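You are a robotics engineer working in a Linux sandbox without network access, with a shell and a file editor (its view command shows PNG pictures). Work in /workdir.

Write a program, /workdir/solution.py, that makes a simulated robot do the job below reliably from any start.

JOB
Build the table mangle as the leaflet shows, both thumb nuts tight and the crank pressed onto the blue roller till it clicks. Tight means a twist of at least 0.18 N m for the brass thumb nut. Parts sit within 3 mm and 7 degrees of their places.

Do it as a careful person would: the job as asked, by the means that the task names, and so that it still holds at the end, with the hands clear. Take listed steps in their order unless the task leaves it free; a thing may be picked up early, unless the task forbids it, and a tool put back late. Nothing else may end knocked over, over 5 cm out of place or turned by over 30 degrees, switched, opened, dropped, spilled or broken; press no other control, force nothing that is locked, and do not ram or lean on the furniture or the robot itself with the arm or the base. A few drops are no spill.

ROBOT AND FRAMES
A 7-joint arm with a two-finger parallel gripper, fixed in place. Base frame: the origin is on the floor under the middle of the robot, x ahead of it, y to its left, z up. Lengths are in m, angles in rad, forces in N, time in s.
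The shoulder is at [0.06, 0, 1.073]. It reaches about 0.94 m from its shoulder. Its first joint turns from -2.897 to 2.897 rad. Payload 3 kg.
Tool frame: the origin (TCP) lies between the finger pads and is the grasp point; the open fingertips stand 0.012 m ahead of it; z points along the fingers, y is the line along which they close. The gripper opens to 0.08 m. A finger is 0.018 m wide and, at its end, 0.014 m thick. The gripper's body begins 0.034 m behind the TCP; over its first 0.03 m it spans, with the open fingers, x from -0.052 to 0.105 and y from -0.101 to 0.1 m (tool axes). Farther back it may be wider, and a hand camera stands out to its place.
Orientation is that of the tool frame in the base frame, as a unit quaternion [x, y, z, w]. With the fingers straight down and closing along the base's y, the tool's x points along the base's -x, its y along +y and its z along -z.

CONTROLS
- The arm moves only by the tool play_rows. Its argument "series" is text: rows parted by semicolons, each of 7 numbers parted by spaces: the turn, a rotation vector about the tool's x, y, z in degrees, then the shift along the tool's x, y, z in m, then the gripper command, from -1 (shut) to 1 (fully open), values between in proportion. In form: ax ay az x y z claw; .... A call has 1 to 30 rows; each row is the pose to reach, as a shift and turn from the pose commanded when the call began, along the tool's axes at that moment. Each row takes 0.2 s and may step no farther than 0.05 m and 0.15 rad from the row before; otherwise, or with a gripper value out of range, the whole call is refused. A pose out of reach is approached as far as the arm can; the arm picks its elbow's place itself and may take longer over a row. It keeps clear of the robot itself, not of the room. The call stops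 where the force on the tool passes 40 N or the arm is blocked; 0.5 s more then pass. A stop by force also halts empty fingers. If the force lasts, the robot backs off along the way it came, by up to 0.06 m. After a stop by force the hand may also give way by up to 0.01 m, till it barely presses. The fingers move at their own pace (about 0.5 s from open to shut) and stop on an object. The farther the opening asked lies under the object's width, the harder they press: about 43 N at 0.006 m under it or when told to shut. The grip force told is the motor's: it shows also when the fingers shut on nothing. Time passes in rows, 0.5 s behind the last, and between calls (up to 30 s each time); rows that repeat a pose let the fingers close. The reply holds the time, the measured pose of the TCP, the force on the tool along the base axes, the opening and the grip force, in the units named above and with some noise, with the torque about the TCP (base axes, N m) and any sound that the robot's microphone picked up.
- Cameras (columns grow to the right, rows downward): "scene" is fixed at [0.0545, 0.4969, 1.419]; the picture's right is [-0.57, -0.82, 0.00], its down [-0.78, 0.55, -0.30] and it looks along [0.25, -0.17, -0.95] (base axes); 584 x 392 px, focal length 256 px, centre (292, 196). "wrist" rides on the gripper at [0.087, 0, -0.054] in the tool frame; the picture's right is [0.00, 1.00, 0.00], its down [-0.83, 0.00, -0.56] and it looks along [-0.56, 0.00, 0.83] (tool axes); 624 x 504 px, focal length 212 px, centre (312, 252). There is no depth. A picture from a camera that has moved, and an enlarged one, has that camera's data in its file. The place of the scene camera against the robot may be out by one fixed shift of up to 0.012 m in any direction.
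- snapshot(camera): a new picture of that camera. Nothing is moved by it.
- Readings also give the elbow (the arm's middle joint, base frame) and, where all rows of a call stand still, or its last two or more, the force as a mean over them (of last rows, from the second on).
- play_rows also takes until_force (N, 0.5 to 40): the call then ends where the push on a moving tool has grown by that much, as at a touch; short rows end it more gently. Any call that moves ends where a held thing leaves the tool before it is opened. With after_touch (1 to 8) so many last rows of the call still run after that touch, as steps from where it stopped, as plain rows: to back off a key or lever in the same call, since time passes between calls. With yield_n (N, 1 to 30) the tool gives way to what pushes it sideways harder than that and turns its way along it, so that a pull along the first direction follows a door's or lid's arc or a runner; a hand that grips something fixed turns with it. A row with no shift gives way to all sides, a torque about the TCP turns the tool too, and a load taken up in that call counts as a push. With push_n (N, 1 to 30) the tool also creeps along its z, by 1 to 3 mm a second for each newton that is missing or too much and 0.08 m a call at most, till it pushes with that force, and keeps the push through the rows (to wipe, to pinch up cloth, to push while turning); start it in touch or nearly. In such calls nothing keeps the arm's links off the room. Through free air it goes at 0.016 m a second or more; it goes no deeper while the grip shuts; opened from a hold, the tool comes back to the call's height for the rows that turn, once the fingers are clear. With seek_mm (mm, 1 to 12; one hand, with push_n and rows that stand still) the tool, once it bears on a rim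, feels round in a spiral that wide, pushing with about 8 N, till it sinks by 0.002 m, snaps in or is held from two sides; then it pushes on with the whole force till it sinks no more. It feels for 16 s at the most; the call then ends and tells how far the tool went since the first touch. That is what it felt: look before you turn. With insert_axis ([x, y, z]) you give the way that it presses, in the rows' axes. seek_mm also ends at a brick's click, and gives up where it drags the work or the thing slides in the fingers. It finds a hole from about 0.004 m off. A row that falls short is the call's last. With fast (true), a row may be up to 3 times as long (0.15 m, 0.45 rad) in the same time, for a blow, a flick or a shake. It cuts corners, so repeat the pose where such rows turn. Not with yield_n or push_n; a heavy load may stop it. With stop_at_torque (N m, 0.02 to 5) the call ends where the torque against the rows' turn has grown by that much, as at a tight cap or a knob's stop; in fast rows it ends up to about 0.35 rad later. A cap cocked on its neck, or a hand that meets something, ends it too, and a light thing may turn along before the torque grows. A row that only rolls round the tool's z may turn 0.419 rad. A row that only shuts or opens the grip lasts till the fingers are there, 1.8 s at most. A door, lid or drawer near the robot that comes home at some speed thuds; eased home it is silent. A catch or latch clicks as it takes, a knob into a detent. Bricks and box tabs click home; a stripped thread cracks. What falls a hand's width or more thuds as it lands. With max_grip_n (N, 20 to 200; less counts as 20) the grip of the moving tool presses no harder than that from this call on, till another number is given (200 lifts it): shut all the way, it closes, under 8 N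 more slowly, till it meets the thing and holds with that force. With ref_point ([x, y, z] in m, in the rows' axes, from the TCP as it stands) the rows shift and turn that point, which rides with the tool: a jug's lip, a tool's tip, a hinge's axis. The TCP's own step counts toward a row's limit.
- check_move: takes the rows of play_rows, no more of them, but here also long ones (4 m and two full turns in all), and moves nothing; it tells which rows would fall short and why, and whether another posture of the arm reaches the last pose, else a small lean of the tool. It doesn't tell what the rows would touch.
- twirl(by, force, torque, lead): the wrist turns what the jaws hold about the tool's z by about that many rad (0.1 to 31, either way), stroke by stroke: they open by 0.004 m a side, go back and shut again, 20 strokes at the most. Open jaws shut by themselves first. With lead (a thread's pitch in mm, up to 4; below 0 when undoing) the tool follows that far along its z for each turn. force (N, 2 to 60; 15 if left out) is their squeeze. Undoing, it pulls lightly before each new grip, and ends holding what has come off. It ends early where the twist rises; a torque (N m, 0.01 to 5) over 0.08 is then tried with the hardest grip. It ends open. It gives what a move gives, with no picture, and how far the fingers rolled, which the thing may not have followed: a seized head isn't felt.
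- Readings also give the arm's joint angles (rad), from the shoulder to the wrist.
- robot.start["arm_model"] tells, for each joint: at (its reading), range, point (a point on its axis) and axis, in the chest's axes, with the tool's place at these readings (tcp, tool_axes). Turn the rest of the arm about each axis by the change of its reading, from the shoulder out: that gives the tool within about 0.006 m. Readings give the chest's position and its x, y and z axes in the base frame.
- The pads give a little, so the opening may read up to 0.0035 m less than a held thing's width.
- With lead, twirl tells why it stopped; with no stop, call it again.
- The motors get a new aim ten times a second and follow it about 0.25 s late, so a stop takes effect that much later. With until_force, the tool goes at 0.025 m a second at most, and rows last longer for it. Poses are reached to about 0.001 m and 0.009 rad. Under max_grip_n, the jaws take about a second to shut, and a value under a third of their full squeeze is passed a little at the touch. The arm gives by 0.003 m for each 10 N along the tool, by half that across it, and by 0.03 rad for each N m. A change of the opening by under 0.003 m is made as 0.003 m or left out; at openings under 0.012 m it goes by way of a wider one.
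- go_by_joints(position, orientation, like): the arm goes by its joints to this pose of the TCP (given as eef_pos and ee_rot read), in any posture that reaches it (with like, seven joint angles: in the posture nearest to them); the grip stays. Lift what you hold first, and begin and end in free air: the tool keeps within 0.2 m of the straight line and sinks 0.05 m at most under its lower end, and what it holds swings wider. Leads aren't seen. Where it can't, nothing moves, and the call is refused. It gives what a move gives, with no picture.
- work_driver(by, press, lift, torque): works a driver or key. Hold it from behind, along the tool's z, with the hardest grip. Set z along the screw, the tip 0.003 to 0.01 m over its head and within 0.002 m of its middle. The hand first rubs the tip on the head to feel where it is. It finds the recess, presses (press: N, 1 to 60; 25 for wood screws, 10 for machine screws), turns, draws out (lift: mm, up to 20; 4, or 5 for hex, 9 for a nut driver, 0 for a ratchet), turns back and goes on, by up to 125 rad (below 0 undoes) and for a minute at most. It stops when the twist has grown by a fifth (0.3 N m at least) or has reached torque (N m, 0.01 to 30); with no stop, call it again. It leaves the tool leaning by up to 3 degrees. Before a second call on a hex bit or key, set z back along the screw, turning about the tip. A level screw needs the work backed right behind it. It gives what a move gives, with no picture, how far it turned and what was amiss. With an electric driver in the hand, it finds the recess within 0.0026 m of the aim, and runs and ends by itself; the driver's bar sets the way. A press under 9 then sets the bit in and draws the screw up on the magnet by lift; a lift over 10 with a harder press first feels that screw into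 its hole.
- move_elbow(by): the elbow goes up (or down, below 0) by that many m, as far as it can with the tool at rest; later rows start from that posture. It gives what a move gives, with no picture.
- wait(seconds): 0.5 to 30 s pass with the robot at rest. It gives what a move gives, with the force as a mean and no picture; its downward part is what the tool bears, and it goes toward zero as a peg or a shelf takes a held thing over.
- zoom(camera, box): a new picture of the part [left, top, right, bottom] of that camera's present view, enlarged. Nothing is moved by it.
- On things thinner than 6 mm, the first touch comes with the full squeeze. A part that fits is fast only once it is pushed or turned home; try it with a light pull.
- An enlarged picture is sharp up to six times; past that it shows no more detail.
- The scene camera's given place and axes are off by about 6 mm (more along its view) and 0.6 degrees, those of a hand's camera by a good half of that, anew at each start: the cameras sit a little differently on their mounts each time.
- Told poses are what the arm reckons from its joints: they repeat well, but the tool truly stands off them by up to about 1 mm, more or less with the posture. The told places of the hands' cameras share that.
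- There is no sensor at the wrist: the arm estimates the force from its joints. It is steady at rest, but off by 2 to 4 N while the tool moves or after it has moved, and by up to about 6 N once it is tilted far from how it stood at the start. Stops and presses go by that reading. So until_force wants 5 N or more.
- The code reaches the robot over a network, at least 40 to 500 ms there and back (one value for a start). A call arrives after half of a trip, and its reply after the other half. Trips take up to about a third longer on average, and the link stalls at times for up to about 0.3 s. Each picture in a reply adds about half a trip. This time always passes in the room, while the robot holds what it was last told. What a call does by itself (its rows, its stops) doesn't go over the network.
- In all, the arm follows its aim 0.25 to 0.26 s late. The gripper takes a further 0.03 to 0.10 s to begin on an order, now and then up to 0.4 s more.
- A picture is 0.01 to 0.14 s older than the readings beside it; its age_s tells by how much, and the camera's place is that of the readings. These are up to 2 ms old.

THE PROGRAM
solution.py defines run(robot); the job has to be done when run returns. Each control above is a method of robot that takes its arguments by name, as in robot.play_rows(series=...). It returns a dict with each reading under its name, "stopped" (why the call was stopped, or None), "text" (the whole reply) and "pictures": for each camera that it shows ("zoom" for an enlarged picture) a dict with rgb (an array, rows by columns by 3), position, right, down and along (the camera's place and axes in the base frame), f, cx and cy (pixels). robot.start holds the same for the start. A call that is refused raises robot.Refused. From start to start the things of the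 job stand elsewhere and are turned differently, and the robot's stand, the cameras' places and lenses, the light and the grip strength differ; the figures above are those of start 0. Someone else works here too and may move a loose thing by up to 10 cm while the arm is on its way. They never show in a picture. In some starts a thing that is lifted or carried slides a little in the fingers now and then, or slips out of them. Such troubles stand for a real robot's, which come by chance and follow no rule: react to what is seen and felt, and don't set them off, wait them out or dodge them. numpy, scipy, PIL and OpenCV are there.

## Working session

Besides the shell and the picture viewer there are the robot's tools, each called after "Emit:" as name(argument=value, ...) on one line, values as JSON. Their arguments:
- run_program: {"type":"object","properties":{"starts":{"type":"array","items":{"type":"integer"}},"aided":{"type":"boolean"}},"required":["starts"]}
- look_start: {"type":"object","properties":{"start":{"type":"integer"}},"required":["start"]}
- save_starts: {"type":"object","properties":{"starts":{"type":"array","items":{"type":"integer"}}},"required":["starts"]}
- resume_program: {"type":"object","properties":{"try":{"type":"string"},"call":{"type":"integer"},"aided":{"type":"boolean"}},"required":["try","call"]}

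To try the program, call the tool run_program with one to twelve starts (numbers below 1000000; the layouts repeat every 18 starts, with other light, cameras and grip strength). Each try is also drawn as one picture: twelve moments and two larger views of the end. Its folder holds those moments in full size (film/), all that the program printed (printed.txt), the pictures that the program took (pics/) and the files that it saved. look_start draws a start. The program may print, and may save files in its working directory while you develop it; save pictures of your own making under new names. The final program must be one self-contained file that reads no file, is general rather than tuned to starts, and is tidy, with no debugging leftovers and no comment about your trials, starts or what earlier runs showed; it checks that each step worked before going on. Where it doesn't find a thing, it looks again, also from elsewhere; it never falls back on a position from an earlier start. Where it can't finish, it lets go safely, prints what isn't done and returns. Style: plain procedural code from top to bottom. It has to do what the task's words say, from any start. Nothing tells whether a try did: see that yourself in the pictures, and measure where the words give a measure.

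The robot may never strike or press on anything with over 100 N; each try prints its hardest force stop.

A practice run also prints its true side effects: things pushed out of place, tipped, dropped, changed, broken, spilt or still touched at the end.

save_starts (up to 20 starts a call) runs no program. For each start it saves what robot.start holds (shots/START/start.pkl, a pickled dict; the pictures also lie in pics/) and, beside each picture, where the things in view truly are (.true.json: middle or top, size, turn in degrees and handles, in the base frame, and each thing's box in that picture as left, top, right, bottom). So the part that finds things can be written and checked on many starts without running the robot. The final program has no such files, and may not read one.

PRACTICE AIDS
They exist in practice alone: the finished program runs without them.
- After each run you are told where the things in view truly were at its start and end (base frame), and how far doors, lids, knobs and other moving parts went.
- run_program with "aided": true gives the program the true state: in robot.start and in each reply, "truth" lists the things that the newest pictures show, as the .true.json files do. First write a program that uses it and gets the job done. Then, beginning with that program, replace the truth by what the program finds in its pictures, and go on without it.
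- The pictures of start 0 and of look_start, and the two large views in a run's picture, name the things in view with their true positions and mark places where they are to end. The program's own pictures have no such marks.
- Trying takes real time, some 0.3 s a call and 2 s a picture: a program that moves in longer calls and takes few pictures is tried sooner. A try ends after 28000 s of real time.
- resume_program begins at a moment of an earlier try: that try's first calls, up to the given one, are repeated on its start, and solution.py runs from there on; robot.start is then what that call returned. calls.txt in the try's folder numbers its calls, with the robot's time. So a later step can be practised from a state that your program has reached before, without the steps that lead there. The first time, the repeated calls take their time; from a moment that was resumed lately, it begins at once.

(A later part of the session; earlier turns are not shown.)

```bash
cd /workdir && cat src/80_build.py
```

```text
# ---------------------------------------------------------------- putting parts in

TIGHT = 0.18
TWO_WAYS = [np.eye(4), turn(Z, 180)]
ANY_WAY = [turn(Z, yaw) for yaw in range(0, 360, 15)]


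def frame_from_here(marks, frame):
    """The frame's pose as the hand's camera sees it round the marks, free of the arm's own errors."""
    view = photo(apply(state.frame, marks * MM), 6)
    screens = placed(state.built) + [(SHAPES[state.held.name], view.tool @ state.held.T)]
    belief, reaches = trust(0.7, 0.1), (2.5, 2, 1.5, 1, 0.7, 0.7)
    T, share, _ = fit(FRAME, frame, [view], belief, reaches, screens)
    if share < 0.7:
        guesses = [frame @ shift(*offset) for offset in product((-1.5, 0, 1.5), repeat=3)]
        shifted = best_fit(FRAME, guesses, [view], belief, reaches, screens)
        if shifted[1] > max(share + 0.15, 0.65):
            log('frame shifted %.2f' % share)  # dev
            T, share, _ = shifted
    centre = pose(marks.mean(0) * MM); log('frame here %.2f' % share, g6(inv(state.frame) @ T @ centre, centre)); show(view, FRAME, T)  # dev
    return T if share > 0.4 else frame


def bring_near(step):
    """Carries the held part to where its way in begins, or in front of that, and makes sure of how it lies in the hand.
    Gives the tool's poses at the seat and at the beginning of the way in, both counted from the frame."""
    held = state.held
    for _ in range(4):
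        seat, room = seat_for(held.T, held.width, step, 0.045)
        log('seat room %.1f' % room)  # dev
        if room < 0.5:
            raise Trouble("the hand has no room to put the %s in as it holds it" % step.name)
        seat = seat @ inv(held.T)
        ways_in = [shift(z=mm) @ pose(-step.way * (step.depth + STAND_OFF) * MM) @ seat for mm in range(0, 61, 15)]
        front = state.frame @ pose(step.side * step.aside * MM)
        way_in = next((tool for tool in ways_in if not step.aside or free_room(front @ tool) > 5), ways_in[-1])
        carry_to(front @ way_in, [state.frame @ way_in, state.frame @ seat])
        before = held.T
        look_in_hand()
        if max(distance(before, held.T)) < 2:
            return seat @ before @ inv(held.T), way_in @ before @ inv(held.T)
    raise Trouble("the %s keeps sliding in the fingers" % step.name)


def slide_in(goal, way):
    """Feels the held part level along a way to a pose. Where it meets something, it is tried a little to each side.
    Gives the shift that got it there."""
    left = None
    for mm in 0, 3, -3, 6, -6:
        aside = pose(np.cross(way, Z) * mm * MM)
        if mm:
            move(pose(-way * (left + 6) * MM) @ aside @ goal, step=5)
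        left = feel(aside @ goal, way, 7)
        if left < 2:
            log('SLID IN', mm) if mm else None  # dev
            return aside
        move(pose(-way * (left + 6) * MM) @ aside @ goal, step=10)
    raise Trouble("the %s met something in front of its place" % state.held.name)


def line_up(step):
    """Brings the held part to its way in and measures it against the frame; gives the tool's pose at the seat."""
    seat, way_in = bring_near(step)
    x, _, z = step.place[:3, 3] / MM
    marks = box((x - 15, x + 15), (-30, 30), (90, 160)) if x else box((-110, 110), (-30, 30), (10, 160))
    frame, aside = state.frame, np.eye(4)
    if step.aside:
        frame = frame_from_here(marks if z > 50 else box((-110, 110), (-70, 0), (10, 60)), frame)
        move(frame @ pose(step.side * step.aside * MM) @ way_in)
        state.way_back = frame[:3, :3] @ step.side, state.aim
        aside = slide_in(frame @ way_in, -frame[:3, :3] @ step.side)
    state.way_back = -state.frame[:3, :3] @ step.way, state.aim
    return aside @ frame_from_here(marks, frame) @ seat


def work_in(seated, step, enough):
    """Feels the held part along its way to the seat till it is within so many millimetres. Where it catches, it is
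    tried a little to each side, first to the side that it is pushed to; a long part is first drawn clear, as it may
    hang on its far end. One that stops just short of the seat again and again is home, and merely lies lower in the
    fingers than was thought."""
    way = state.frame[:3, :3] @ step.way
    sides = np.array([Y, np.cross(step.way, Y)]) @ state.frame[:3, :3].T
    beyond = 0 if step.early else 1.5
    for k, aside in enumerate([(0, 0), (1, 0), (-1, 0), (1.8, 0), (0, 1), (0, -1), (-1.8, 0)]):
        goal = pose((aside @ sides + beyond * way) * MM) @ seated
        if k:
            move(pose(-way * back * MM) @ goal, step=5)
        left = feel(goal, way, step.force, max(12, step.depth / 5))
        if left - beyond < enough + 0.4 * k and not wrenched():
            log('WENT IN', step.name, k, ((aside @ sides) @ state.frame[:3, :3]).round(1), 'tool x', (state.aim[:3, 0] @ state.frame[:3, :3]).round(1)) if k else None  # dev
            return
        if not k:
            sides *= np.where(sides @ state.force < 0, -1, 1)[:, None]
        swung = step.name == "feed shelf" and (wrenched() or left < 12)
        back = 5 + max(left, step.depth if step.name in LARGE else 0)
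        move(pose(-way * back * MM) @ goal, step=10)
        if swung:
            raise Trouble("the feed shelf has caught with its far leg")
    raise Trouble("the %s did not go in" % step.name)


def lower_in(step):
    """Lets the held part down into its place and leaves it there."""
    work_in(line_up(step), step, 2)
    shelf = step.name == "feed shelf"
    state.built.append(Part(step.name, raised(let_go(5 if shelf else 3).T, -step.early)))
    if shelf:
        back_out(45)
    draw_back()


def twist_after_turn():
    """Turns the tool on clockwise by a little, and gives the twist about the vertical that the arm then feels."""
    play([state.aim @ turn(Z, 4)] * 2)
    return state.reply["ft_torque"][2]


def tighten(over_nut):
    """Twirls the nut under the tool down its stud, then turns it on with the hardest grip till it bears a twist
    well over that asked for. The jaws open right then, before they ride over the nut's corners and push it back."""
    for _ in range(3):
        for _ in range(4):
            reply = note(state.robot.twirl(by=31, torque=0.3, lead=1))
            state.aim, state.opening = state.tool, state.width
            log('twirl', reply['stopped'], reply.get('fingers rolled'), on_board(state.tool[:3, 3]))  # dev
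            if reply["stopped"]:
                break
        move(pose(over_nut, state.aim[:3, :3]) @ turn(Z, np.clip(np.degrees(-0.5 - state.joints[6]), -170, 170)), step=2)
        idle = np.mean([twist_after_turn() for _ in range(6)][1:])
        set_opening(0)
        twists = []
        while len(twists) < 24 and (len(twists) < 3 or np.mean(twists[-3:]) < 1.6 * TIGHT):
            twists.append(twist_after_turn() - idle)
        log('TWIST idle %.2f' % idle, np.round(twists, 2), 'w %.1f' % state.width, state.heard)  # dev
        set_opening(37)
        if np.mean(twists[-3:]) >= 1.6 * TIGHT:
            return True
    return False


def screw_on(step):
    """Sets the held nut on its stud, searching round where it meets the stud's tip, and turns it till it is tight."""
    seated = line_up(step)
    if feel(seated, -Z, 8) > 1.5:
        play([state.aim] * 2, push_n=8, seek_mm=3)
        log('seek', state.reply['stopped'], g6(inv(state.frame) @ state.tool, inv(state.frame) @ seated))  # dev
    if (state.tool - seated)[2, 3] > 4 * MM:
        raise Trouble("the thumb nut did not go onto its stud")
    state.built.append(Part(step.name, raised(state.tool @ state.held.T, -step.early)))
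    state.held = None
    if not tighten(at_height(state.tool, seated[2, 3] - (step.early - 0.5) * MM)[:3, 3]):
        state.faults.append("a thumb nut did not get tight")
    draw_back()


def press_on(step):
    """Slides the held crank onto the blue roller's shaft and presses till it clicks. The roller, which gives way
    to the push, is drawn back to the middle, and the crank is left to sink till it hangs."""
    seated = line_up(step)
    way = state.frame[:3, :3] @ step.way
    state.heard = ""
    work_in(seated, step, 3)
    for _ in range(16):
        if "snap" in state.heard or "click" in state.heard:
            break
        play([pose(way * MM) @ state.aim] * 2)
        log('press', on_board(state.tool[:3, 3]), state.force @ state.frame[:3, :3], state.heard)  # dev
    else:
        raise Trouble("the crank did not click")
    state.built.append(Part(step.name, seated @ state.held.T))
    state.held, width = None, state.held.width
    play(line(state.aim, pose(way * ((seated - state.aim)[:3, 3] @ way)) @ state.aim, 2))
    set_opening(width + 6)
    back_out(60)
    note(state.robot.wait(seconds=25))


# ---------------------------------------------------------------- the leaflet's steps

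def step_for(name, place, turns, depth, fasten=lower_in, early=0, way=-Z, lean=40, aside=0, side=-Y, force=11):
    """A step: the part's place in the frame, its like turns there, and how far before it the way in begins. The part
    is let go early by so much, and comes to its way in level from a side, from so far aside."""
    seats = [pose(-way * early * MM) @ place @ T for T in turns]
    return SimpleNamespace(name=name, place=place, seats=seats, depth=depth, fasten=fasten, early=early, way=way,
                           lean=lean, aside=aside, side=side, force=force)


STEPS = [
    step_for("gutter", shift(z=12), TWO_WAYS, 15, early=2, aside=75),
    *[step_for("brass bearing", shift(s * UPRIGHT_X, 0, 30), TWO_WAYS, 38, early=67) for s in ENDS],
    step_for("plain roller", shift(z=51), TWO_WAYS, 95),
    step_for("blue roller", shift(z=89), TWO_WAYS[:1], 57),
    *[step_for("black bearing", shift(s * UPRIGHT_X, 0, 96), TWO_WAYS, 39) for s in ENDS],
    *[step_for("spring", shift(s * UPRIGHT_X, 0, 110), ANY_WAY, 25) for s in ENDS],
    step_for("top bar", shift(z=POST_TOP), TWO_WAYS, 26, aside=70),
    *[step_for("thumb nut", shift(s * UPRIGHT_X, -s * STUD_Y, 142), ANY_WAY, 11, screw_on, early=6, lean=2) for s in ENDS],
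    step_for("crank", shift(124.5, 0, 89), [np.eye(4), turn(X, 180)], 18, press_on, way=-X, aside=45, side=X,
             force=8),
    step_for("feed shelf", shift(0, -52.5, 12), TWO_WAYS, 18, lean=70, aside=48, force=8),
]
BLUE_ROLLER = [step.name for step in STEPS].index("blue roller")


def measure(part, step):
    """Looks how a part sits in the frame, from a second side if it seems amiss. Gives its offset from its place in
    the frame's millimetres and how many degrees it is askew, or None where it does not show there."""
    views, found = [None], None
    for _ in range(2):
        views = look_at(centre_of(part), radius_of(part.name) + (22 if part.name in SMALL else 0), part, views[0])
        if not views:
            break
        frame, share = frame_in(views, (4, 3, 2, 1.5, 1, 0.7))
        if share < 0.3 or distance(frame @ step.place, state.frame @ step.place)[0] > 2.5:
            log('frame in doubt %.2f' % share, g6(frame @ step.place, state.frame @ step.place))  # dev
            follow_frame()
            frame, share = frame_in(views, (4, 3, 2, 1.5, 1, 0.7))
        seen = frame @ inv(state.frame)
        screens = [(FRAME, frame)] + [(SHAPES[other.name], seen @ other.T) for other in state.built if other is not part]
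        guesses, belief = [seen @ part.T, frame @ step.place], trust(2, 3)
        if part.name == "crank":
            guesses = [frame @ step.place @ turn(X, angle) for angle in range(-180, 1, 10)]
        elif part.name.endswith("roller"):
            guesses = [frame @ shift(x) @ step.place for x in (-3, 0, 3)]
        elif part.name == "gutter":
            belief = trust((2, 2, 0.3), (0.5, 0.5, 3))
        elif part.name == "spring":
            guesses, belief = [frame @ shift(z=z) @ step.place for z in (0, 10)], trust((2, 2, 0.03), 3)
        shape, reaches = SHAPES[part.name], (3, 2, 1.5, 1, 0.7, 0.5)
        T, share, _ = best_fit(shape, guesses, views, belief, reaches, screens)
        if share < 0.65 and part.name in ("top bar", "feed shelf"):
            caught = [raised(frame @ step.place, z) @ turn(Z, yaw) @ turn(Y, pitch)
                      for z in (0, 6, 10, 14, 18) for yaw in range(-6, 7, 2) for pitch in range(-6, 7, 2)]
            caught = [slid for _, slid in search(shape, caught, views[0], 1.5, 10, 12)]
            T, share, _ = best_fit(shape, [T] + caught, views, belief, reaches, screens)
        built_log(part, step, inv(frame) @ T, share, views, T, frame)  # dev
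        if share > (0.45 if part.name in ("spring", "crank") else 0.56):
            part.T, found = inv(seen) @ T, offset_of(inv(frame) @ T, step)
            if sits_well(found, 2.8):
                break
    return found


def offset_of(T, step):
    point = middle_of(step.name) * (step.name != "crank")
    axes = [0] if step.name == "crank" or step.name.endswith("roller") else [2] if len(step.seats) > 2 else [0, 2]
    askew = max(np.degrees(np.arccos(min(1, abs(T[:3, k] @ step.place[:3, k])))) for k in axes)
    return (apply(T, point) - apply(step.place, point)) / MM, askew


def grip_in_frame(part, tools, width, opening):
    """Shuts the jaws on a part that is built in, in the roomiest of the tool's poses; gives that pose."""
    tools = [tool for tool in tools if in_reach(tool, tool @ shift(z=-HOVER))]
    tool = max(tools, key=lambda tool: least_room(PALM, tool, standing()), default=None)
    if tool is None or least_room(PALM, tool, standing()) < 0:
        raise Trouble("the hand cannot get at the %s" % part.name)
    state.opening = opening
    travel(tool @ shift(z=-1.5 * HOVER), [tool])
    close_on(tool, -tool[:3, 2], width)
    return tool


def slide_roller(part, mm):
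    """Slides a roller along its axis, holding it by its body, or by the crank's hub once that is on."""
    by_hub = any(other.name == "crank" for other in state.built)
    z, width = on_board(part.T[:3, 3])[2], 22 if by_hub else 38
    places = [(-31, 0, 0), (31, 180, 0), (-39, 0, -8), (39, 180, -8)]
    if by_hub:
        places = [(127.5 - mm, yaw, tilt) for yaw, tilt in ((180, 22), (180, 28), (0, -28), (0, -34))]
    grip_in_frame(part, [state.frame @ shift(x, 0, z + 3 * by_hub) @ pointing_down(yaw, tilt) for x, yaw, tilt in places],
                  width, width + 12)
    ease_to(pose(state.frame[:3, 0] * mm * MM) @ state.tool)
    set_opening(width + 12)
    draw_back()


def off_its_peg(step):
    """Looks straight down on a step's spring. Gives by how many millimetres, along the rollers, it stands off its
    bearing's peg and off its place in the frame; noughts where the picture does not tell."""
    top = state.frame @ step.place @ shift(z=24)
    tools = [top @ shift(z=115) @ pointing_down(yaw) @ pose(-CAMERA[:3, 3]) for yaw in range(0, 360, 30)]
    travel(min(tools, key=lambda tool: distance(tool, state.aim)[1] + 1000 * (not in_reach(tool))))
    view = photo(apply(top, box((-12, 12), (-16, 16), (-24, 0)) * MM), 3)
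    frame = frame_in([view], (3, 2, 1.5, 1, 0.7))[0]
    rocked = [frame @ step.place @ shift(z=-13) @ turn(X, degrees) @ shift(z=-1) for degrees in (-5, 0, 5)]
    bearing, share, _ = best_fit(SHAPES["black bearing"], rocked, [view], trust((1, 1, 0.05), (0.05, 0.05, 3)),
                                 (1.5, 1, 0.7, 0.5), [(FRAME, frame), (SHAPES["spring"], frame @ step.place)])
    guesses = [bearing @ shift(*offset) for offset in box((-1, 0, 1), (-1, 0, 1), (14,))]
    coil, coil_share, _ = best_fit(TOP_COIL, guesses, [view], trust((2, 2, 0.05), 0.05), (1, 0.7, 0.5, 0.4))
    log('PEG %.2f %.2f' % (share, coil_share), ((inv(bearing) @ coil)[:2, 3] / MM).round(2), 'bearing', g6(inv(frame) @ bearing @ shift(z=14), step.place)[:3], 'coil', (apply(inv(frame) @ coil, [0, 0, .021]) / MM).round(1)); show(view, TOP_COIL, coil); show(view, 'black bearing', bearing, 1)  # dev
    return [(inv(T) @ coil)[0, 3] / MM * (min(share, coil_share) > 0.5) for T in (bearing, frame @ step.place)]


def centre_spring(number):
    """A spring has play on its peg, and so has its bearing in the frame. Where the two add up,
    the spring is set back on the peg."""
    spring = state.built[number]
    for _ in range(2):
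        off, in_all = off_its_peg(STEPS[number])
        if not 0.4 < abs(off) < 2.5 or in_all * np.sign(off) < 1.2:
            return
        x = apply(inv(state.frame), centre_of(spring))[0] / MM
        tool = grip_in_frame(spring, [state.frame @ shift(x, 0, 130) @ pointing_down(yaw) for yaw in (90, -90)], 17.2, 26)
        across = pose(-state.frame[:3, 0] * (off + 0.3 * np.sign(off)) * MM)
        ease_to(raised(across @ tool, 1))
        log('CENTRE spring %.1f' % off, g6(inv(state.frame) @ state.tool, inv(state.frame) @ across @ tool))  # dev
        spring.T = across @ spring.T
        set_opening(26)
        draw_back()


def centre_roller(number):
    """A roller has play along its axis and can creep; this keeps it in the middle."""
    part, step = state.built[number], STEPS[number]
    for _ in range(3):
        found = measure(part, step)
        if found is None or abs(found[0][0]) < 1.3:
            return
        log('CENTRE', part.name, found[0])  # dev
        slide_roller(part, -found[0][0])


def confirm(number):
    """Checks that a step's part sits in its place. One that does not, or turns up elsewhere, counts as loose again."""
    part, step = state.built[number], STEPS[number]
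    if step.name.endswith("roller"):
        centre_roller(number)
    if step.name == "spring":
        centre_spring(number)
    found = measure(part, step)
    if sits_well(found, 2.8) or step.fasten is not lower_in:
        return
    lacking = missing().count(step.name)
    state.built.remove(part)
    if found:
        state.loose.append(part)
    else:
        survey()
        if missing().count(step.name) > lacking:
            return state.built.append(part)
    raise Trouble("the %s does not sit as it should" % step.name)


def sits_well(found, mm):
    return found is not None and np.linalg.norm(found[0]) < mm and found[1] < 7


def after_slip(step):
    """A part that slipped out right over its place may have fallen into it, and is looked for there first."""
    part, state.slipped = state.slipped, None
    place = state.frame @ step.place
    if part.name == step.name and np.linalg.norm((part.T - place)[:2, 3]) < 12 * MM:
        if step.fasten is lower_in:
            state.built.append(Part(step.name, place))
        elif step.fasten is screw_on:
            state.loose.append(Part(step.name, raised(place, step.early)))


def carry_out(number):
    """One step of the leaflet, tried again where something goes wrong."""
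    step = STEPS[number]
    checkpoint(); log('=====', number, step.name)  # dev
    for _ in range(8):
        try:
            draw_back()
            if state.slipped:
                after_slip(step)
            if len(state.built) == number:
                mishaps = state.held.mishaps if state.held else 0
                if state.held and (mishaps > 1 or state.held.name != step.name):
                    put_down()
                if mishaps:
                    follow_frame()
                if not state.held:
                    if step.name == "black bearing":
                        centre_roller(BLUE_ROLLER)
                    fetch(step)
                step.fasten(step)
            return confirm(number)
        except (Trouble, state.robot.Refused) as trouble:
            print("Trying again: %s." % trouble)
            if state.held:
                state.held.mishaps += 1
            log('TROUBLE', trouble); checkpoint()  # dev
    raise Trouble("the %s could not be fitted" % step.name)


def inspect():
    """A last look at all that is built, but for the springs, which are shut in under the top bar."""
    centre_roller(BLUE_ROLLER)
    for part, step in zip(state.built, STEPS):
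        if step.name != "spring" and not sits_well(measure(part, step), 3):
            state.faults.append("the %s may not sit in its place" % step.name)


def clear_hand():
    """Sets down what is still held, if need be right where the hand is, and takes the hand well away."""
    for attempt in range(4):
        try:
            draw_back()
            if state.held and attempt < 3:
                put_down()
            elif state.held:
                set_down_at(at_height(state.aim, state.board[2, 3]))
            state.opening = FULL_OPENING
            return travel(state.board @ shift(0, -170, 280) @ pointing_down(-90))
        except (Trouble, state.robot.Refused) as trouble:
            print("Trying again: %s." % trouble)
    state.faults.append("the hand could not be taken away")


def begin(robot):
    arm = {key: np.array(value) for key, value in robot.start["arm_model"].items()}
    arm["chest"] = np.array(robot.start["chest position"])
    vars(state).update(robot=robot, arm=arm, shoulder=arm["chest"] + arm["point"][0], mount=np.eye(4),
                       focal=robot.start["pictures"]["wrist"]["f"], opening=FULL_OPENING, heard="", way_back=None,
                       built=[], loose=[], leaflet=[], held=None, faults=[], surveys=0, unfound=None, slipped=None,
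                       failed=[])
    note(robot.start)
    state.aim = state.tool


def run(robot):
    robot = Spy(robot)  # dev
    resume(robot) if CP else None  # dev
    if not CP:  # dev
        begin(robot)
    try:
        if not CP:  # dev
            find_frame()
        for number in range(len(state.built), len(STEPS)):
            carry_out(number)
        inspect()
    except (Trouble, robot.Refused) as trouble:
        state.faults.append(str(trouble))
    if state.leaflet:
        clear_hand()
    if len(state.built) < len(STEPS):
        state.faults.append("still to be fitted: " + ", ".join(step.name for step in STEPS[len(state.built):]))
    print("Not done: %s." % "; ".join(state.faults) if state.faults else "The mangle is built.")
    report()  # dev
```

```bash
cd /workdir && cat src/00_head.py src/10_geom.py src/15_parts.py src/20_kin.py src/30_move.py
```

```text
"""Builds the table mangle step by step, as its leaflet shows."""

from functools import cache
from itertools import chain, islice, product
from types import SimpleNamespace

import cv2
import numpy as np
from scipy.cluster.vq import kmeans2
from scipy.ndimage import median_filter
from scipy.optimize import least_squares
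from scipy.spatial import ConvexHull
from scipy.spatial.transform import Rotation

state = SimpleNamespace()


class Trouble(Exception):
    """A step did not go as it should."""


class Part:
    """A part of the mangle and its pose."""

    def __init__(self, name, T):
        self.name, self.T = name, T

# ---------------------------------------------------------------- poses

X, Y, Z = np.eye(3)
MM = 0.001


def unit(v):
    return v / (np.linalg.norm(v, axis=-1, keepdims=True) + 1e-12)


def pose(p=(0, 0, 0), R=np.eye(3)):
    T = np.eye(4)
    T[:3, :3], T[:3, 3] = R, p
    return T


def shift(x=0, y=0, z=0):
    """A translation given in millimetres."""
    return pose(np.array([x, y, z]) * MM)


def turn(axis, degrees):
    return pose(R=Rotation.from_rotvec(unit(np.asarray(axis, float)) * np.radians(degrees)).as_matrix())


def inv(T):
    return pose(-T[:3, :3].T @ T[:3, 3], T[:3, :3].T)


def apply(T, points):
    return np.asarray(points) @ T[:3, :3].T + T[:3, 3]


def rotvec(R):
    return Rotation.from_matrix(R[:3, :3]).as_rotvec()


def nudge(T, d):
    """T shifted by d[:3] and turned about its own origin by d[3:], both along the base axes."""
    return pose(T[:3, 3] + d[:3], Rotation.from_rotvec(d[3:]).as_matrix() @ T[:3, :3])


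def gap(A, B):
    """The nudge that takes B to A."""
    return np.r_[A[:3, 3] - B[:3, 3], rotvec(A[:3, :3] @ B[:3, :3].T)]


def distance(A, B):
    """How far two poses lie apart, in millimetres and degrees."""
    d = gap(A, B)
    return np.linalg.norm(d[:3]) / MM, np.degrees(np.linalg.norm(d[3:]))


def raised(T, mm):
    return shift(z=mm) @ T


def heading(v):
    return np.degrees(np.arctan2(v[1], v[0]))


def tilt_of(v):
    """Degrees between a direction and straight up."""
    return np.degrees(np.arccos(np.clip(unit(v)[2], -1, 1)))


# ---------------------------------------------------------------- shapes: unions of convex solids, given in millimetres

def box(xs, ys, zs):
    return np.array([(x, y, z) for x in xs for y in ys for z in zs], float)


def prism(axis, span, outline):
    """An outline in the two other coordinates, drawn out along an axis."""
    return np.array([np.insert(np.array(p, float), axis, s) for s in span for p in outline])


def lathe(axis, centre, profile, sides=36, phase=0.0):
    """A profile of (place along the axis, radius) turned about an axis through centre."""
    a = phase + np.arange(sides) * 2 * np.pi / sides
    ring = np.c_[np.cos(a), np.sin(a)]
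    return np.vstack([np.insert(centre + r * ring, axis, s, axis=1) for s, r in profile])


def both(solid, mirror):
    return [solid, solid * mirror]


def hull_of(points):
    """The planes of a convex solid, and its edges with the normals on their two sides."""
    hull = ConvexHull(points)
    eq = hull.equations
    planes = eq[np.unique(np.round(eq / [1, 1, 1, MM], 3) + 0.0, axis=0, return_index=True)[1]]
    edges = []
    for i, corners in enumerate(hull.simplices):
        for k, j in enumerate(hull.neighbors[i]):
            if j > i and eq[i, :3] @ eq[j, :3] < 0.9999:
                edges.append((*points[np.delete(corners, k)], eq[i, :3], eq[j, :3]))
    return planes, edges


def depth_in(shape, points):
    """Per point, how deep it lies in the shape; below zero it lies outside."""
    planes = shape["planes"]
    return -np.maximum.reduceat(points @ planes[:, :3].T + planes[:, 3], shape["first"], axis=1).min(1)


def make_shape(solids, step, holes=()):
    """Solids and hole rims (centre, normal, radius) as planes, and as points sampled along the edges."""
    solids = [s * MM for s in solids]
    hulls = [hull_of(s) for s in solids]
    shape = {"solids": solids, "corners": np.vstack(solids), "planes": np.vstack([h[0] for h in hulls]),
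             "first": np.cumsum([0] + [len(h[0]) for h in hulls[:-1]])}
    rows, owed = [], 0.5
    for a, b, n1, n2 in [e for h in hulls for e in h[1]]:
        owed += np.linalg.norm(b - a) / (step * MM)
        count = int(owed)
        owed -= count
        rows += [np.r_[a + (b - a) * (k + 0.5) / count, unit(b - a), n1, n2] for k in range(count)]
    p, along, n1, n2 = np.array(rows).reshape(-1, 4, 3).transpose(1, 0, 2)
    cos = (n1 * n2).sum(1, keepdims=True)
    out1, out2 = unit(n1 - cos * n2), unit(n2 - cos * n1)
    beyond1, beyond2, outside = (depth_in(shape, p + 0.3 * MM * d) > 0
                                 for d in (out1 - 0.1 * n2, out2 - 0.1 * n1, unit(n1 + n2)))
    real = (~beyond1 & ~beyond2 & ~outside) | (outside & (beyond1 ^ beyond2))
    rows = np.array(rows)[real]
    sharp = (cos[:, 0] < 0.85)[real]
    for centre, normal, radius in holes:
        u = unit(np.cross(normal, [0.3, 0.5, 0.8]))
        a = np.linspace(0, 2 * np.pi, max(12, int(2 * np.pi * radius / step)), endpoint=False)[:, None]
        spoke = np.cos(a) * u + np.sin(a) * np.cross(normal, u)
        face = np.tile(normal, (len(a), 2))
        rows = np.vstack([rows, np.hstack([(centre + radius * spoke) * MM, np.cross(normal, spoke), face])])
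        sharp = np.r_[sharp, np.ones(len(a), bool)]
    span = np.array([shape["corners"].min(0), shape["corners"].max(0)])
    shape.update(p=rows[:, :3], along=rows[:, 3:6], n1=rows[:, 6:9], n2=rows[:, 9:], sharp=sharp, span=span,
                 box=box(*span.T), skin=np.vstack([rows[::max(1, int(3 / step)), :3], shape["corners"]]))
    return shape


def filling_of(shape):
    """A few hundred points spread through a shape."""
    points = np.random.default_rng(0).uniform(*shape["span"], (4000, 3))
    return points[depth_in(shape, points) > 0.7 * MM][:400]


def trimmed(shape, keep):
    """The shape with only those edge points for which keep(x, y, z, direction) holds."""
    kept = keep(*shape["p"].T / MM, np.abs(shape["along"]).argmax(1))
    return {**shape, **{key: shape[key][kept] for key in ("p", "along", "n1", "n2", "sharp")}}


def hidden_by(shape, points, eye, grow=-0.05 * MM):
    """Per point, whether the shape stands between it and the eye (all in the shape's frame)."""
    planes = shape["planes"]
    start = points @ planes[:, :3].T + (planes[:, 3] - grow)
    rate = (planes[:, :3] @ eye + planes[:, 3] - grow) - start
    t = -start / np.where(np.abs(rate) < 1e-12, 1e-12, rate)
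    enter = np.maximum.reduceat(np.where(rate < 0, t, 0), shape["first"], axis=1)
    leave = np.minimum.reduceat(np.where(rate >= 0, t, 1), shape["first"], axis=1)
    return (np.maximum(enter, 0) < np.minimum(leave, 1)).any(1)


def hidden(points, eye, screens):
    """Per point, whether any of the screens, given as (shape, pose), stands between it and the eye."""
    behind = [hidden_by(shape, apply(inv(T), points), apply(inv(T), eye), 0.3 * MM) for shape, T in screens]
    return np.any([np.zeros(len(points), bool), *behind], axis=0)


def seen_edges(shape, T, eye, screens=()):
    """Which edge points show from the eye; screens are other (shape, pose) that may stand in the way."""
    local = apply(inv(T), eye)
    ray = local - shape["p"]
    front1, front2 = (ray * shape["n1"]).sum(1) > 0, (ray * shape["n2"]).sum(1) > 0
    index = np.flatnonzero(np.where(shape["sharp"], front1 | front2, front1 ^ front2))
    index = index[~hidden_by(shape, shape["p"][index], local)]
    return index[~hidden(apply(T, shape["p"][index]), eye, screens)]

# ---------------------------------------------------------------- the mangle's parts and the hand, in millimetres
# The frame's x runs along the rollers toward the crank, its y away from the feed shelf, its z up from the work board.

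FLIP_X, FLIP_Y, HALF_TURN = np.array([-1, 1, 1]), np.array([1, -1, 1]), np.array([-1, -1, 1])
ENDS = -1, 1
UPRIGHT_X = 100
STUD_Y = 20
STUD_TOP = 158
POST_TOP = 134
BASE_SPAN = np.array([(-118, 118), (-68, 50)])
BASE_HEIGHT = 12


def frame_solids():
    base = np.vstack([box(*BASE_SPAN, (0, 10.5)), box(*BASE_SPAN + [1.5, -1.5], (BASE_HEIGHT,))])
    post = prism(0, (94.1, 105.9), [(7.45, 30), (27.9, 30), (27.9, 110), (12.1, 110), (7.45, 104.5)])
    half = [box((94.1, 105.9), (-27.9, 27.9), (12, 30)), *both(post, FLIP_Y),
            *both(box((94.1, 105.9), (12.1, 27.9), (110, POST_TOP)), FLIP_Y),
            lathe(2, (UPRIGHT_X, -STUD_Y), [(POST_TOP, 2.95), (STUD_TOP - 1, 2.95), (STUD_TOP, 2)], 20),
            box((-60, 60), (29.3, 33), (12, 16.2))]
    pins = both(lathe(2, (65, -52), [(12, 3.95), (28.5, 3.95), (29.5, 3)], 20), FLIP_X)
    return [base] + half + [s * HALF_TURN for s in half] + pins


def holder_solids():
    """The pegs and chocks on the work board."""
    pegs = [lathe(2, at, [(0, r), (16, r)], 8, np.pi / 8) for *at, r in (
        (-230, -62.5, 4.8), (-170, -62.5, 4.8), (-325, -222.5, 4.3), (-195, -222.5, 4.3), (270, -182.5, 5.4))]
    chocks = [box((x - 2.6, x + 2.6), (-144.5, -120.5), (0, 4)) for x in (-361.3, -338.7, -301.3, -278.7)]
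    cradles = [box((x - 6.5, x + 6.5), (y - 22, y + 22), (0, 8)) for x in (255, 375) for y in (-62, 13)]
    return pegs + chocks + cradles + [box((324, 334), (-195, -170), (0, 16))]


def bearing_solids():
    flange = prism(1, (-13.9, 13.9), [(6.9, 14), (11.5, 14), (11.5, 0), (8.3, 0), (6.9, 1.5)])
    return both(flange, FLIP_X) + [box((-6.9, 6.9), (-6.95, 6.95), (0, 14))]


def roller_solids(right_end):
    return [lathe(0, (0, 0), [(-85.4, 17), (-83.4, 19), (83.4, 19), (85.4, 17)]),
            lathe(0, (0, 0), [(-116, 6.2), (-115.3, 6.9), (right_end - 0.7, 6.9), (right_end, 6.2)], 24)]


def gutter_shape():
    """The gutter's long walls mirror the board, so of these only the foot and the outline of the rim count,
    and the lower edges only from below."""
    side = prism(0, (-92, 92), [(24.2, 4.3), (27.9, 4.3), (27.9, 14), (24.8, 14)])
    end = prism(1, (-27.9, 27.9), [(88.3, 4.3), (92, 4.3), (92, 14), (89.9, 14)])
    shape = make_shape([box((-92, 92), (-27.9, 27.9), (0, 4.3)), *both(side, FLIP_Y), *both(end, FLIP_X)], 3)
    x, _, z = np.abs(shape["p"].T) / MM
    shape["sharp"] = (z < 8) | (x > 91.5)
    shape["n1"][(z < 1) & (x < 91.5)] = shape["n2"][(z < 1) & (x < 91.5)] = -Z
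    return trimmed(shape, lambda x, y, z, axis: axis < 2)


def nut_shape():
    """Where the collar meets the nut's body, the brass shows no edge."""
    shape = make_shape([lathe(2, (0, 0), [(5, 13), (16, 13)], 12), lathe(2, (0, 0), [(0, 8), (5, 8)], 24)], 1.2,
                       [((0, 0, 16), Z, 3.25), ((0, 0, 0), -Z, 3.25)])
    return trimmed(shape, lambda x, y, z, axis: (z < 4.9) | (z > 5.1) | (np.hypot(x, y) > 9))


def hand_solids(opening):
    y = opening / 2
    tip = [(s * (4.1 + 4.7 * np.cos(a)), 7.3 + 4.7 * np.sin(a)) for s in (1, -1) for a in np.radians(range(0, 91, 18))]
    outline = [(-8.8, -5.7), (8.8, -5.7)] + tip
    knee = prism(0, (-10.5, 10.5), [(y + 8, -5.7), (y + 15, -5.7), (y + 26, -22), (y + 26, -34), (y + 11, -34)])
    pads = both(prism(1, (y, y + 9.4), outline), FLIP_Y)
    return pads, both(prism(1, (y, y + 14.3), outline), FLIP_Y) + both(knee, FLIP_Y)


FRAME = make_shape(frame_solids(), 3)
ROUGH_FRAME = make_shape(frame_solids(), 14)
HOLDERS = make_shape(holder_solids(), 3)
BOARD_SPAN = np.array([(-410, 470), (-282.5, 57.5)])
BOARD_HEIGHT = 9
BOARD = make_shape([box(*BOARD_SPAN, (-BOARD_HEIGHT, 0))], 8)
TABLE = make_shape([box((-900, 900), (-330, 600), (-60, -BOARD_HEIGHT))], 20)
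WALLS = [make_shape([box(xs, (-1200, 600), (-60, 900))], 300) for xs in ((-660, -560), (580, 680))]
BASKETS = make_shape([box((350, 620), (125, 400), (-9, 90)), box((-580, -340), (165, 460), (-9, 50))], 20)
LEAFLET = make_shape([prism(0, (-210, 210), [(0, 0), (140, 265), (143, 263), (4, 0)])], 8)
LEAFLET_STAND = make_shape([prism(0, (-214, 214), [(-4, 0), (138, 269), (194, 269), (194, 0)])], 20)
PALM = make_shape([
    np.vstack([box((-19.5, 19.5), (-96, 96), (-34,)), box((-21, 21), (-103, 103), (-42, -110)),
               box((-32, 32), (-15, 15), (-95, -110))]),
    box((-52, -31), (-17, 17), (-85, -48)),
    prism(1, (-14, 14), [(100, -50), (117, -72), (95, -88), (77, -66)]),
    prism(1, (-5, 5), [(85, -70), (90, -82), (30, -108), (25, -96)]),
    lathe(2, (0, 0), [(-108, 46), (-260, 46)], 10),
    box((-66, 0), (-95, 0), (-145, -110)), box((-10, 10), (40, 110), (-132, -90))], 5)
BODY = make_shape([PALM["solids"][0] / MM], 20)
CAMERA = pose([0.0864, 0, -0.0537], Rotation.from_matrix(
    [[0, -0.8268, -0.5624], [1, 0, 0], [0, -0.5624, 0.8268]]).as_matrix())

SHAPES = {
    "gutter": gutter_shape(),
    "brass bearing": make_shape(bearing_solids() + both(prism(0, (-6.7, 6.7), [(2, 14), (6.9, 14), (6.9, 15.8)]),
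                                                        FLIP_Y), 1.2),
    "plain roller": make_shape(roller_solids(116), 2.5),
    "blue roller": make_shape(roller_solids(124.4) + [lathe(0, (0, 0), [(124.4, 5.4), (138.4, 5.4), (139.4, 4.4)], 24)],
                              2.5),
    "black bearing": trimmed(make_shape(bearing_solids() + [lathe(2, (0, 0), [(14, 4.5), (22.8, 4.5), (24, 3.3)], 24)],
                                        1.2), lambda x, y, z, axis: (z > 0.1) | (np.abs(x) > 6.9)),
    "spring": make_shape([lathe(2, (0, 0), [(0, 7.6), (1.2, 8.5), (22.8, 8.5), (24, 7.6)], 24)], 1.2,
                         [((0, 0, 24), Z, 6.2), ((0, 0, 0), -Z, 6.2)]),
    "top bar": make_shape([box((-112, 112), (-29, 29), (0, 7.8)),
                           prism(1, (-6.7, 6.7), [(-60, 7.8), (60, 7.8), (40, 25.9), (-40, 25.9)])], 2.5,
                          [((s * UPRIGHT_X, -s * STUD_Y, z), n, 3.7) for s in (1, -1) for z, n in ((7.8, Z), (0, -Z))]),
    "thumb nut": nut_shape(),
    "feed shelf": make_shape([box((-84.9, 84.9), (-21.9, 21.9), (49.8, 55.9)),
                              *both(lathe(2, (65, 0), [(0, 8), (49.8, 8)], 24), FLIP_X)], 2.5),
    "crank": make_shape([lathe(0, (0, 0), [(0, 11), (16, 11)], 24),
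                         prism(0, (16, 21.8), [(-10.5, -10.6), (-10.5, 10.6), (67, -7.9), (67, 7.9)]),
                         lathe(0, (58, 0), [(21.8, 6), (32, 9.1), (58, 9.5), (64, 6)], 24)], 1.5,
                        [((0, 0, 0), -X, 5.7)]),
}
for part_shape in SHAPES.values():
    part_shape["filling"] = filling_of(part_shape)
COIL_OUTLINE = make_shape([lathe(2, (0, 0), [(-0.4, 7), (1.8, 9), (22.2, 9), (24.4, 7)], 24)], 1.2)
COIL_OUTLINE["sharp"][:] = False
TOP_COIL = make_shape([lathe(2, (0, 0), [(20, 7), (21, 8.5)])], 0.7)

# ---------------------------------------------------------------- the arm's kinematics

def arm_chain(q):
    """Tool poses, joint axes and points on them in the base frame, for rows of joint angles."""
    q = np.atleast_2d(q)
    arm = state.arm
    R, p = np.tile(np.eye(3), (len(q), 1, 1)), np.tile(arm["chest"], (len(q), 1))
    axes, points = [], []
    for j in range(7):
        axes.append(R @ arm["axis"][j])
        points.append(R @ arm["point"][j] + p)
        K = np.cross(np.eye(3), unit(arm["axis"][j]))
        a = (q[:, j] - arm["at"][j])[:, None, None]
        R = R @ (np.eye(3) + np.sin(a) * K + (1 - np.cos(a)) * (K @ K))
        p = points[-1] - R @ arm["point"][j]
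    T = np.tile(np.eye(4), (len(q), 1, 1))
    T[:, :3, :3], T[:, :3, 3] = R @ arm["tool_axes"].T, R @ arm["tcp"] + p
    return T, np.stack(axes, 1), np.stack(points, 1)


def solve_joints(goals, seeds, rounds=25, elbow=0.0):
    """Joint angles near the seeds for tool poses; also how far (rad) they stay from the joints' limits, which is
    below zero for a pose out of reach. The third joint moves as freely as elbow says."""
    goals = np.reshape(goals, (-1, 4, 4))
    q = np.array(np.broadcast_to(seeds, (len(goals), 7)), float)
    freedom = np.array([1, 1, elbow, 1, 1, 1, 1])[:, None]
    for _ in range(rounds):
        T, axes, points = arm_chain(q)
        spin = Rotation.from_matrix(goals[:, :3, :3] @ T[:, :3, :3].transpose(0, 2, 1)).as_rotvec()
        miss = np.c_[goals[:, :3, 3] - T[:, :3, 3], 0.3 * spin]
        J = np.concatenate([np.cross(axes, T[:, None, :3, 3] - points), 0.3 * axes], 2) * freedom
        step = np.linalg.solve(J @ J.transpose(0, 2, 1) + 2e-4 * np.eye(7), J @ miss[..., None])[..., 0]
        q += step * np.minimum(1, 0.5 / (np.abs(step).max(1, keepdims=True) + 1e-9))
        q[:, 3] = np.maximum(q[:, 3], 0.5)
    return q, np.where(np.linalg.norm(miss, axis=1) < 2 * MM, 1, -1)


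def joint_margin(q):
    low, high = state.arm["range"].T
    return np.minimum(np.minimum(q - low, high - q).min(-1), q[..., 3] - 0.55)


def elbow_up(goals, wrist_roll=0):
    """Joint angles with the elbow up for tool poses, and their margins to the limits."""
    goals = np.reshape(goals, (-1, 4, 4))
    wrist = goals[:, :3, 3] - 0.2 * goals[:, :3, 2] - state.shoulder
    seeds = np.tile([0, 0.4, 0, 2.0, wrist_roll, 0.75, 0], (len(goals), 1))
    seeds[:, 0] = np.arctan2(wrist[:, 1], wrist[:, 0])
    seeds[:, 6] = seeds[:, 0] - np.arctan2(-goals[:, 0, 1], goals[:, 1, 1]) - wrist_roll
    q, reached = solve_joints(goals, seeds)
    middle = state.arm["range"][6].mean()
    q[:, 6] = (q[:, 6] - middle + np.pi) % (2 * np.pi) + middle - np.pi
    return q, np.minimum(reached, joint_margin(q))


def reach_margins(goals):
    """The margins for tool poses; where the tool leans far, the wrist may be rolled over to either side."""
    goals = np.reshape(goals, (-1, 4, 4))
    q, margins = elbow_up(goals)
    for roll in (-2, 2) if (goals[:, 2, 2] > -0.6).any() else ():
        margins = np.maximum(margins, elbow_up(goals, roll)[1])
    return q, margins


def track(path, q, enough=-np.inf):
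    """Follows tool poses with the least motion of the joints, while the margin is enough; gives the last angles
    and the least margin."""
    least = 1
    for goal in path:
        (q,), (reached,) = solve_joints(goal, q, 4, 1)
        least = min(least, reached, joint_margin(q))
        if least <= enough:
            break
    return q, least


def follows(path, q, margin):
    return track(path, q, margin)[1] > margin

# ---------------------------------------------------------------- moving

FULL_OPENING = 80


def note(reply):
    """Keeps the readings of a reply."""
    state.reply = reply
    state.tool = pose(reply["eef_pos"], Rotation.from_quat(reply["ee_rot"]).as_matrix())
    state.joints = np.array(reply["joint angles"])
    state.width = reply["grip_width"] / MM
    state.force = np.array(reply["ft_force"])
    state.heard += reply["text"].partition("heard:")[2].partition("\n")[0]
    return reply


def line(A, B, step, degrees=7.5):
    """Poses from A (left out) to B, at most step millimetres and so many degrees apart."""
    mm, angle = distance(A, B)
    count = int(np.ceil(max(mm / step, angle / degrees) - 1e-3))
    return [nudge(A, gap(B, A) * k / count) for k in range(1, count + 1)]


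def series(path):
    claw = np.clip(2 * state.opening / FULL_OPENING - 1, -1, 1)
    rows = [inv(state.aim) @ T for T in path]
    return ";".join(" ".join("%.5f" % v for v in (*np.degrees(rotvec(T)), *T[:3, 3], claw)) for T in rows)


def check_hold(reply):
    if state.held and (state.width < min(3, state.held.width / 4) or "left the tool" in reply["text"]):
        state.slipped, state.held = Part(state.held.name, state.tool @ state.held.T), None
        raise Trouble("the %s has slipped out of the fingers" % state.slipped.name)


def play(path, **options):
    """Runs the tool through the poses and tells whether it got to the end."""
    for first in range(0, len(path), 22):
        part = path[first:first + 22]
        reply = note(state.robot.play_rows(series=series(part), **options))
        short = "out of reach" in reply["text"]
        state.aim = state.tool if reply["stopped"] or short or "push_n" in options else part[-1]
        check_hold(reply)
        if reply["stopped"] or short:
            return False
    return True


def move(*goals, step=45):
    """Goes through free air in straight lines."""
    path = []
    for goal in goals:
        path += line(path[-1] if path else state.aim, goal, step)
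    follow(path)


def follow(path):
    if not play(path + path[-1:]):
        raise Trouble("a move was cut short: %s" % (state.reply["stopped"] or "out of reach"))
    mm, degrees = distance(state.tool, state.aim)
    if mm > 2 or degrees > 0.8:
        state.aim = state.tool


def ease_to(goal):
    """Brings the tool's reading right to a place close by, making up for the arm's friction."""
    for _ in range(4):
        miss = (goal - state.tool)[:3, 3]
        if np.linalg.norm(miss) > 0.25 * MM:
            move(pose(miss) @ state.aim)


def set_opening(mm, **options):
    state.opening = mm
    play([state.aim], **options)


def at_height(T, z):
    return pose([T[0, 3], T[1, 3], z], T[:3, :3])


def crossings(start, goal):
    """The two straight ways between two poses, turning about the vertical one way and the other; the shorter first."""
    spin = (heading(goal[:, 1]) - heading(start[:, 1]) + 180) % 360 - 180
    for spin in spin, spin - np.copysign(360, spin):
        unspun = goal @ pose(R=goal[:3, :3].T) @ turn(Z, -spin) @ pose(R=goal[:3, :3])
        mm, degrees = distance(start, unspun)
        count = int(np.ceil(max(mm / 45, np.hypot(spin, degrees) / 7.8, 1)))
        steps = [(nudge(start, gap(unspun, start) * t), t * spin) for t in np.arange(1, count + 1) / count]
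        yield [nudge(T, np.r_[0, 0, 0, 0, 0, np.radians(angle)]) for T, angle in steps]


def wrenched():
    """Whether the hand is turned out of its pose, as by a long part that has caught with its end."""
    return distance(state.tool, state.aim)[1] > 1.15


def creep(goal, way, force, stride):
    """Goes slowly along a way to a pose till the push grows by so much, making up for the arm's own errors
    after each stride. Gives the millimetres that were left."""
    total = (goal - state.aim)[:3, 3] @ way / MM
    stops = [total, *np.linspace(total - min(5, total), 0, 1 + int(np.ceil((total - 5) / stride)))]
    if stride > total:
        stops = [total, 0]
    bias = np.zeros(3)
    for first, last in zip(stops, stops[1:]):
        start, end = (pose(-way * back * MM) @ goal for back in (first, last))
        if not play(line(pose(bias) @ start, pose(bias) @ end, 4), until_force=force):
            state.aim = pose(bias + way * ((state.tool - start)[:3, 3] @ way)) @ start
            break
        if wrenched():
            break
        miss = (end - state.tool)[:3, 3]
        bias = np.clip(bias + 0.6 * (miss - way * (miss @ way)), -2 * MM, 2 * MM)
    left = (goal - state.tool)[:3, 3] @ way / MM
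    log('feel %.1f left %.1f F' % (total, left), state.force.round(1), state.reply['stopped'] and state.reply['stopped'][:40], g6(inv(state.frame) @ state.tool, inv(state.frame) @ goal))  # dev
    return left


def feel(goal, way, force, stride=12):
    """Creeps to a pose. The force reading wavers, so a stop on the way counts only where it comes again."""
    left = np.inf
    for _ in range(3):
        before, left = left, creep(goal, way, force, stride)
        if left < 2 or before - left < 1.5 or wrenched():
            break
    return left
```

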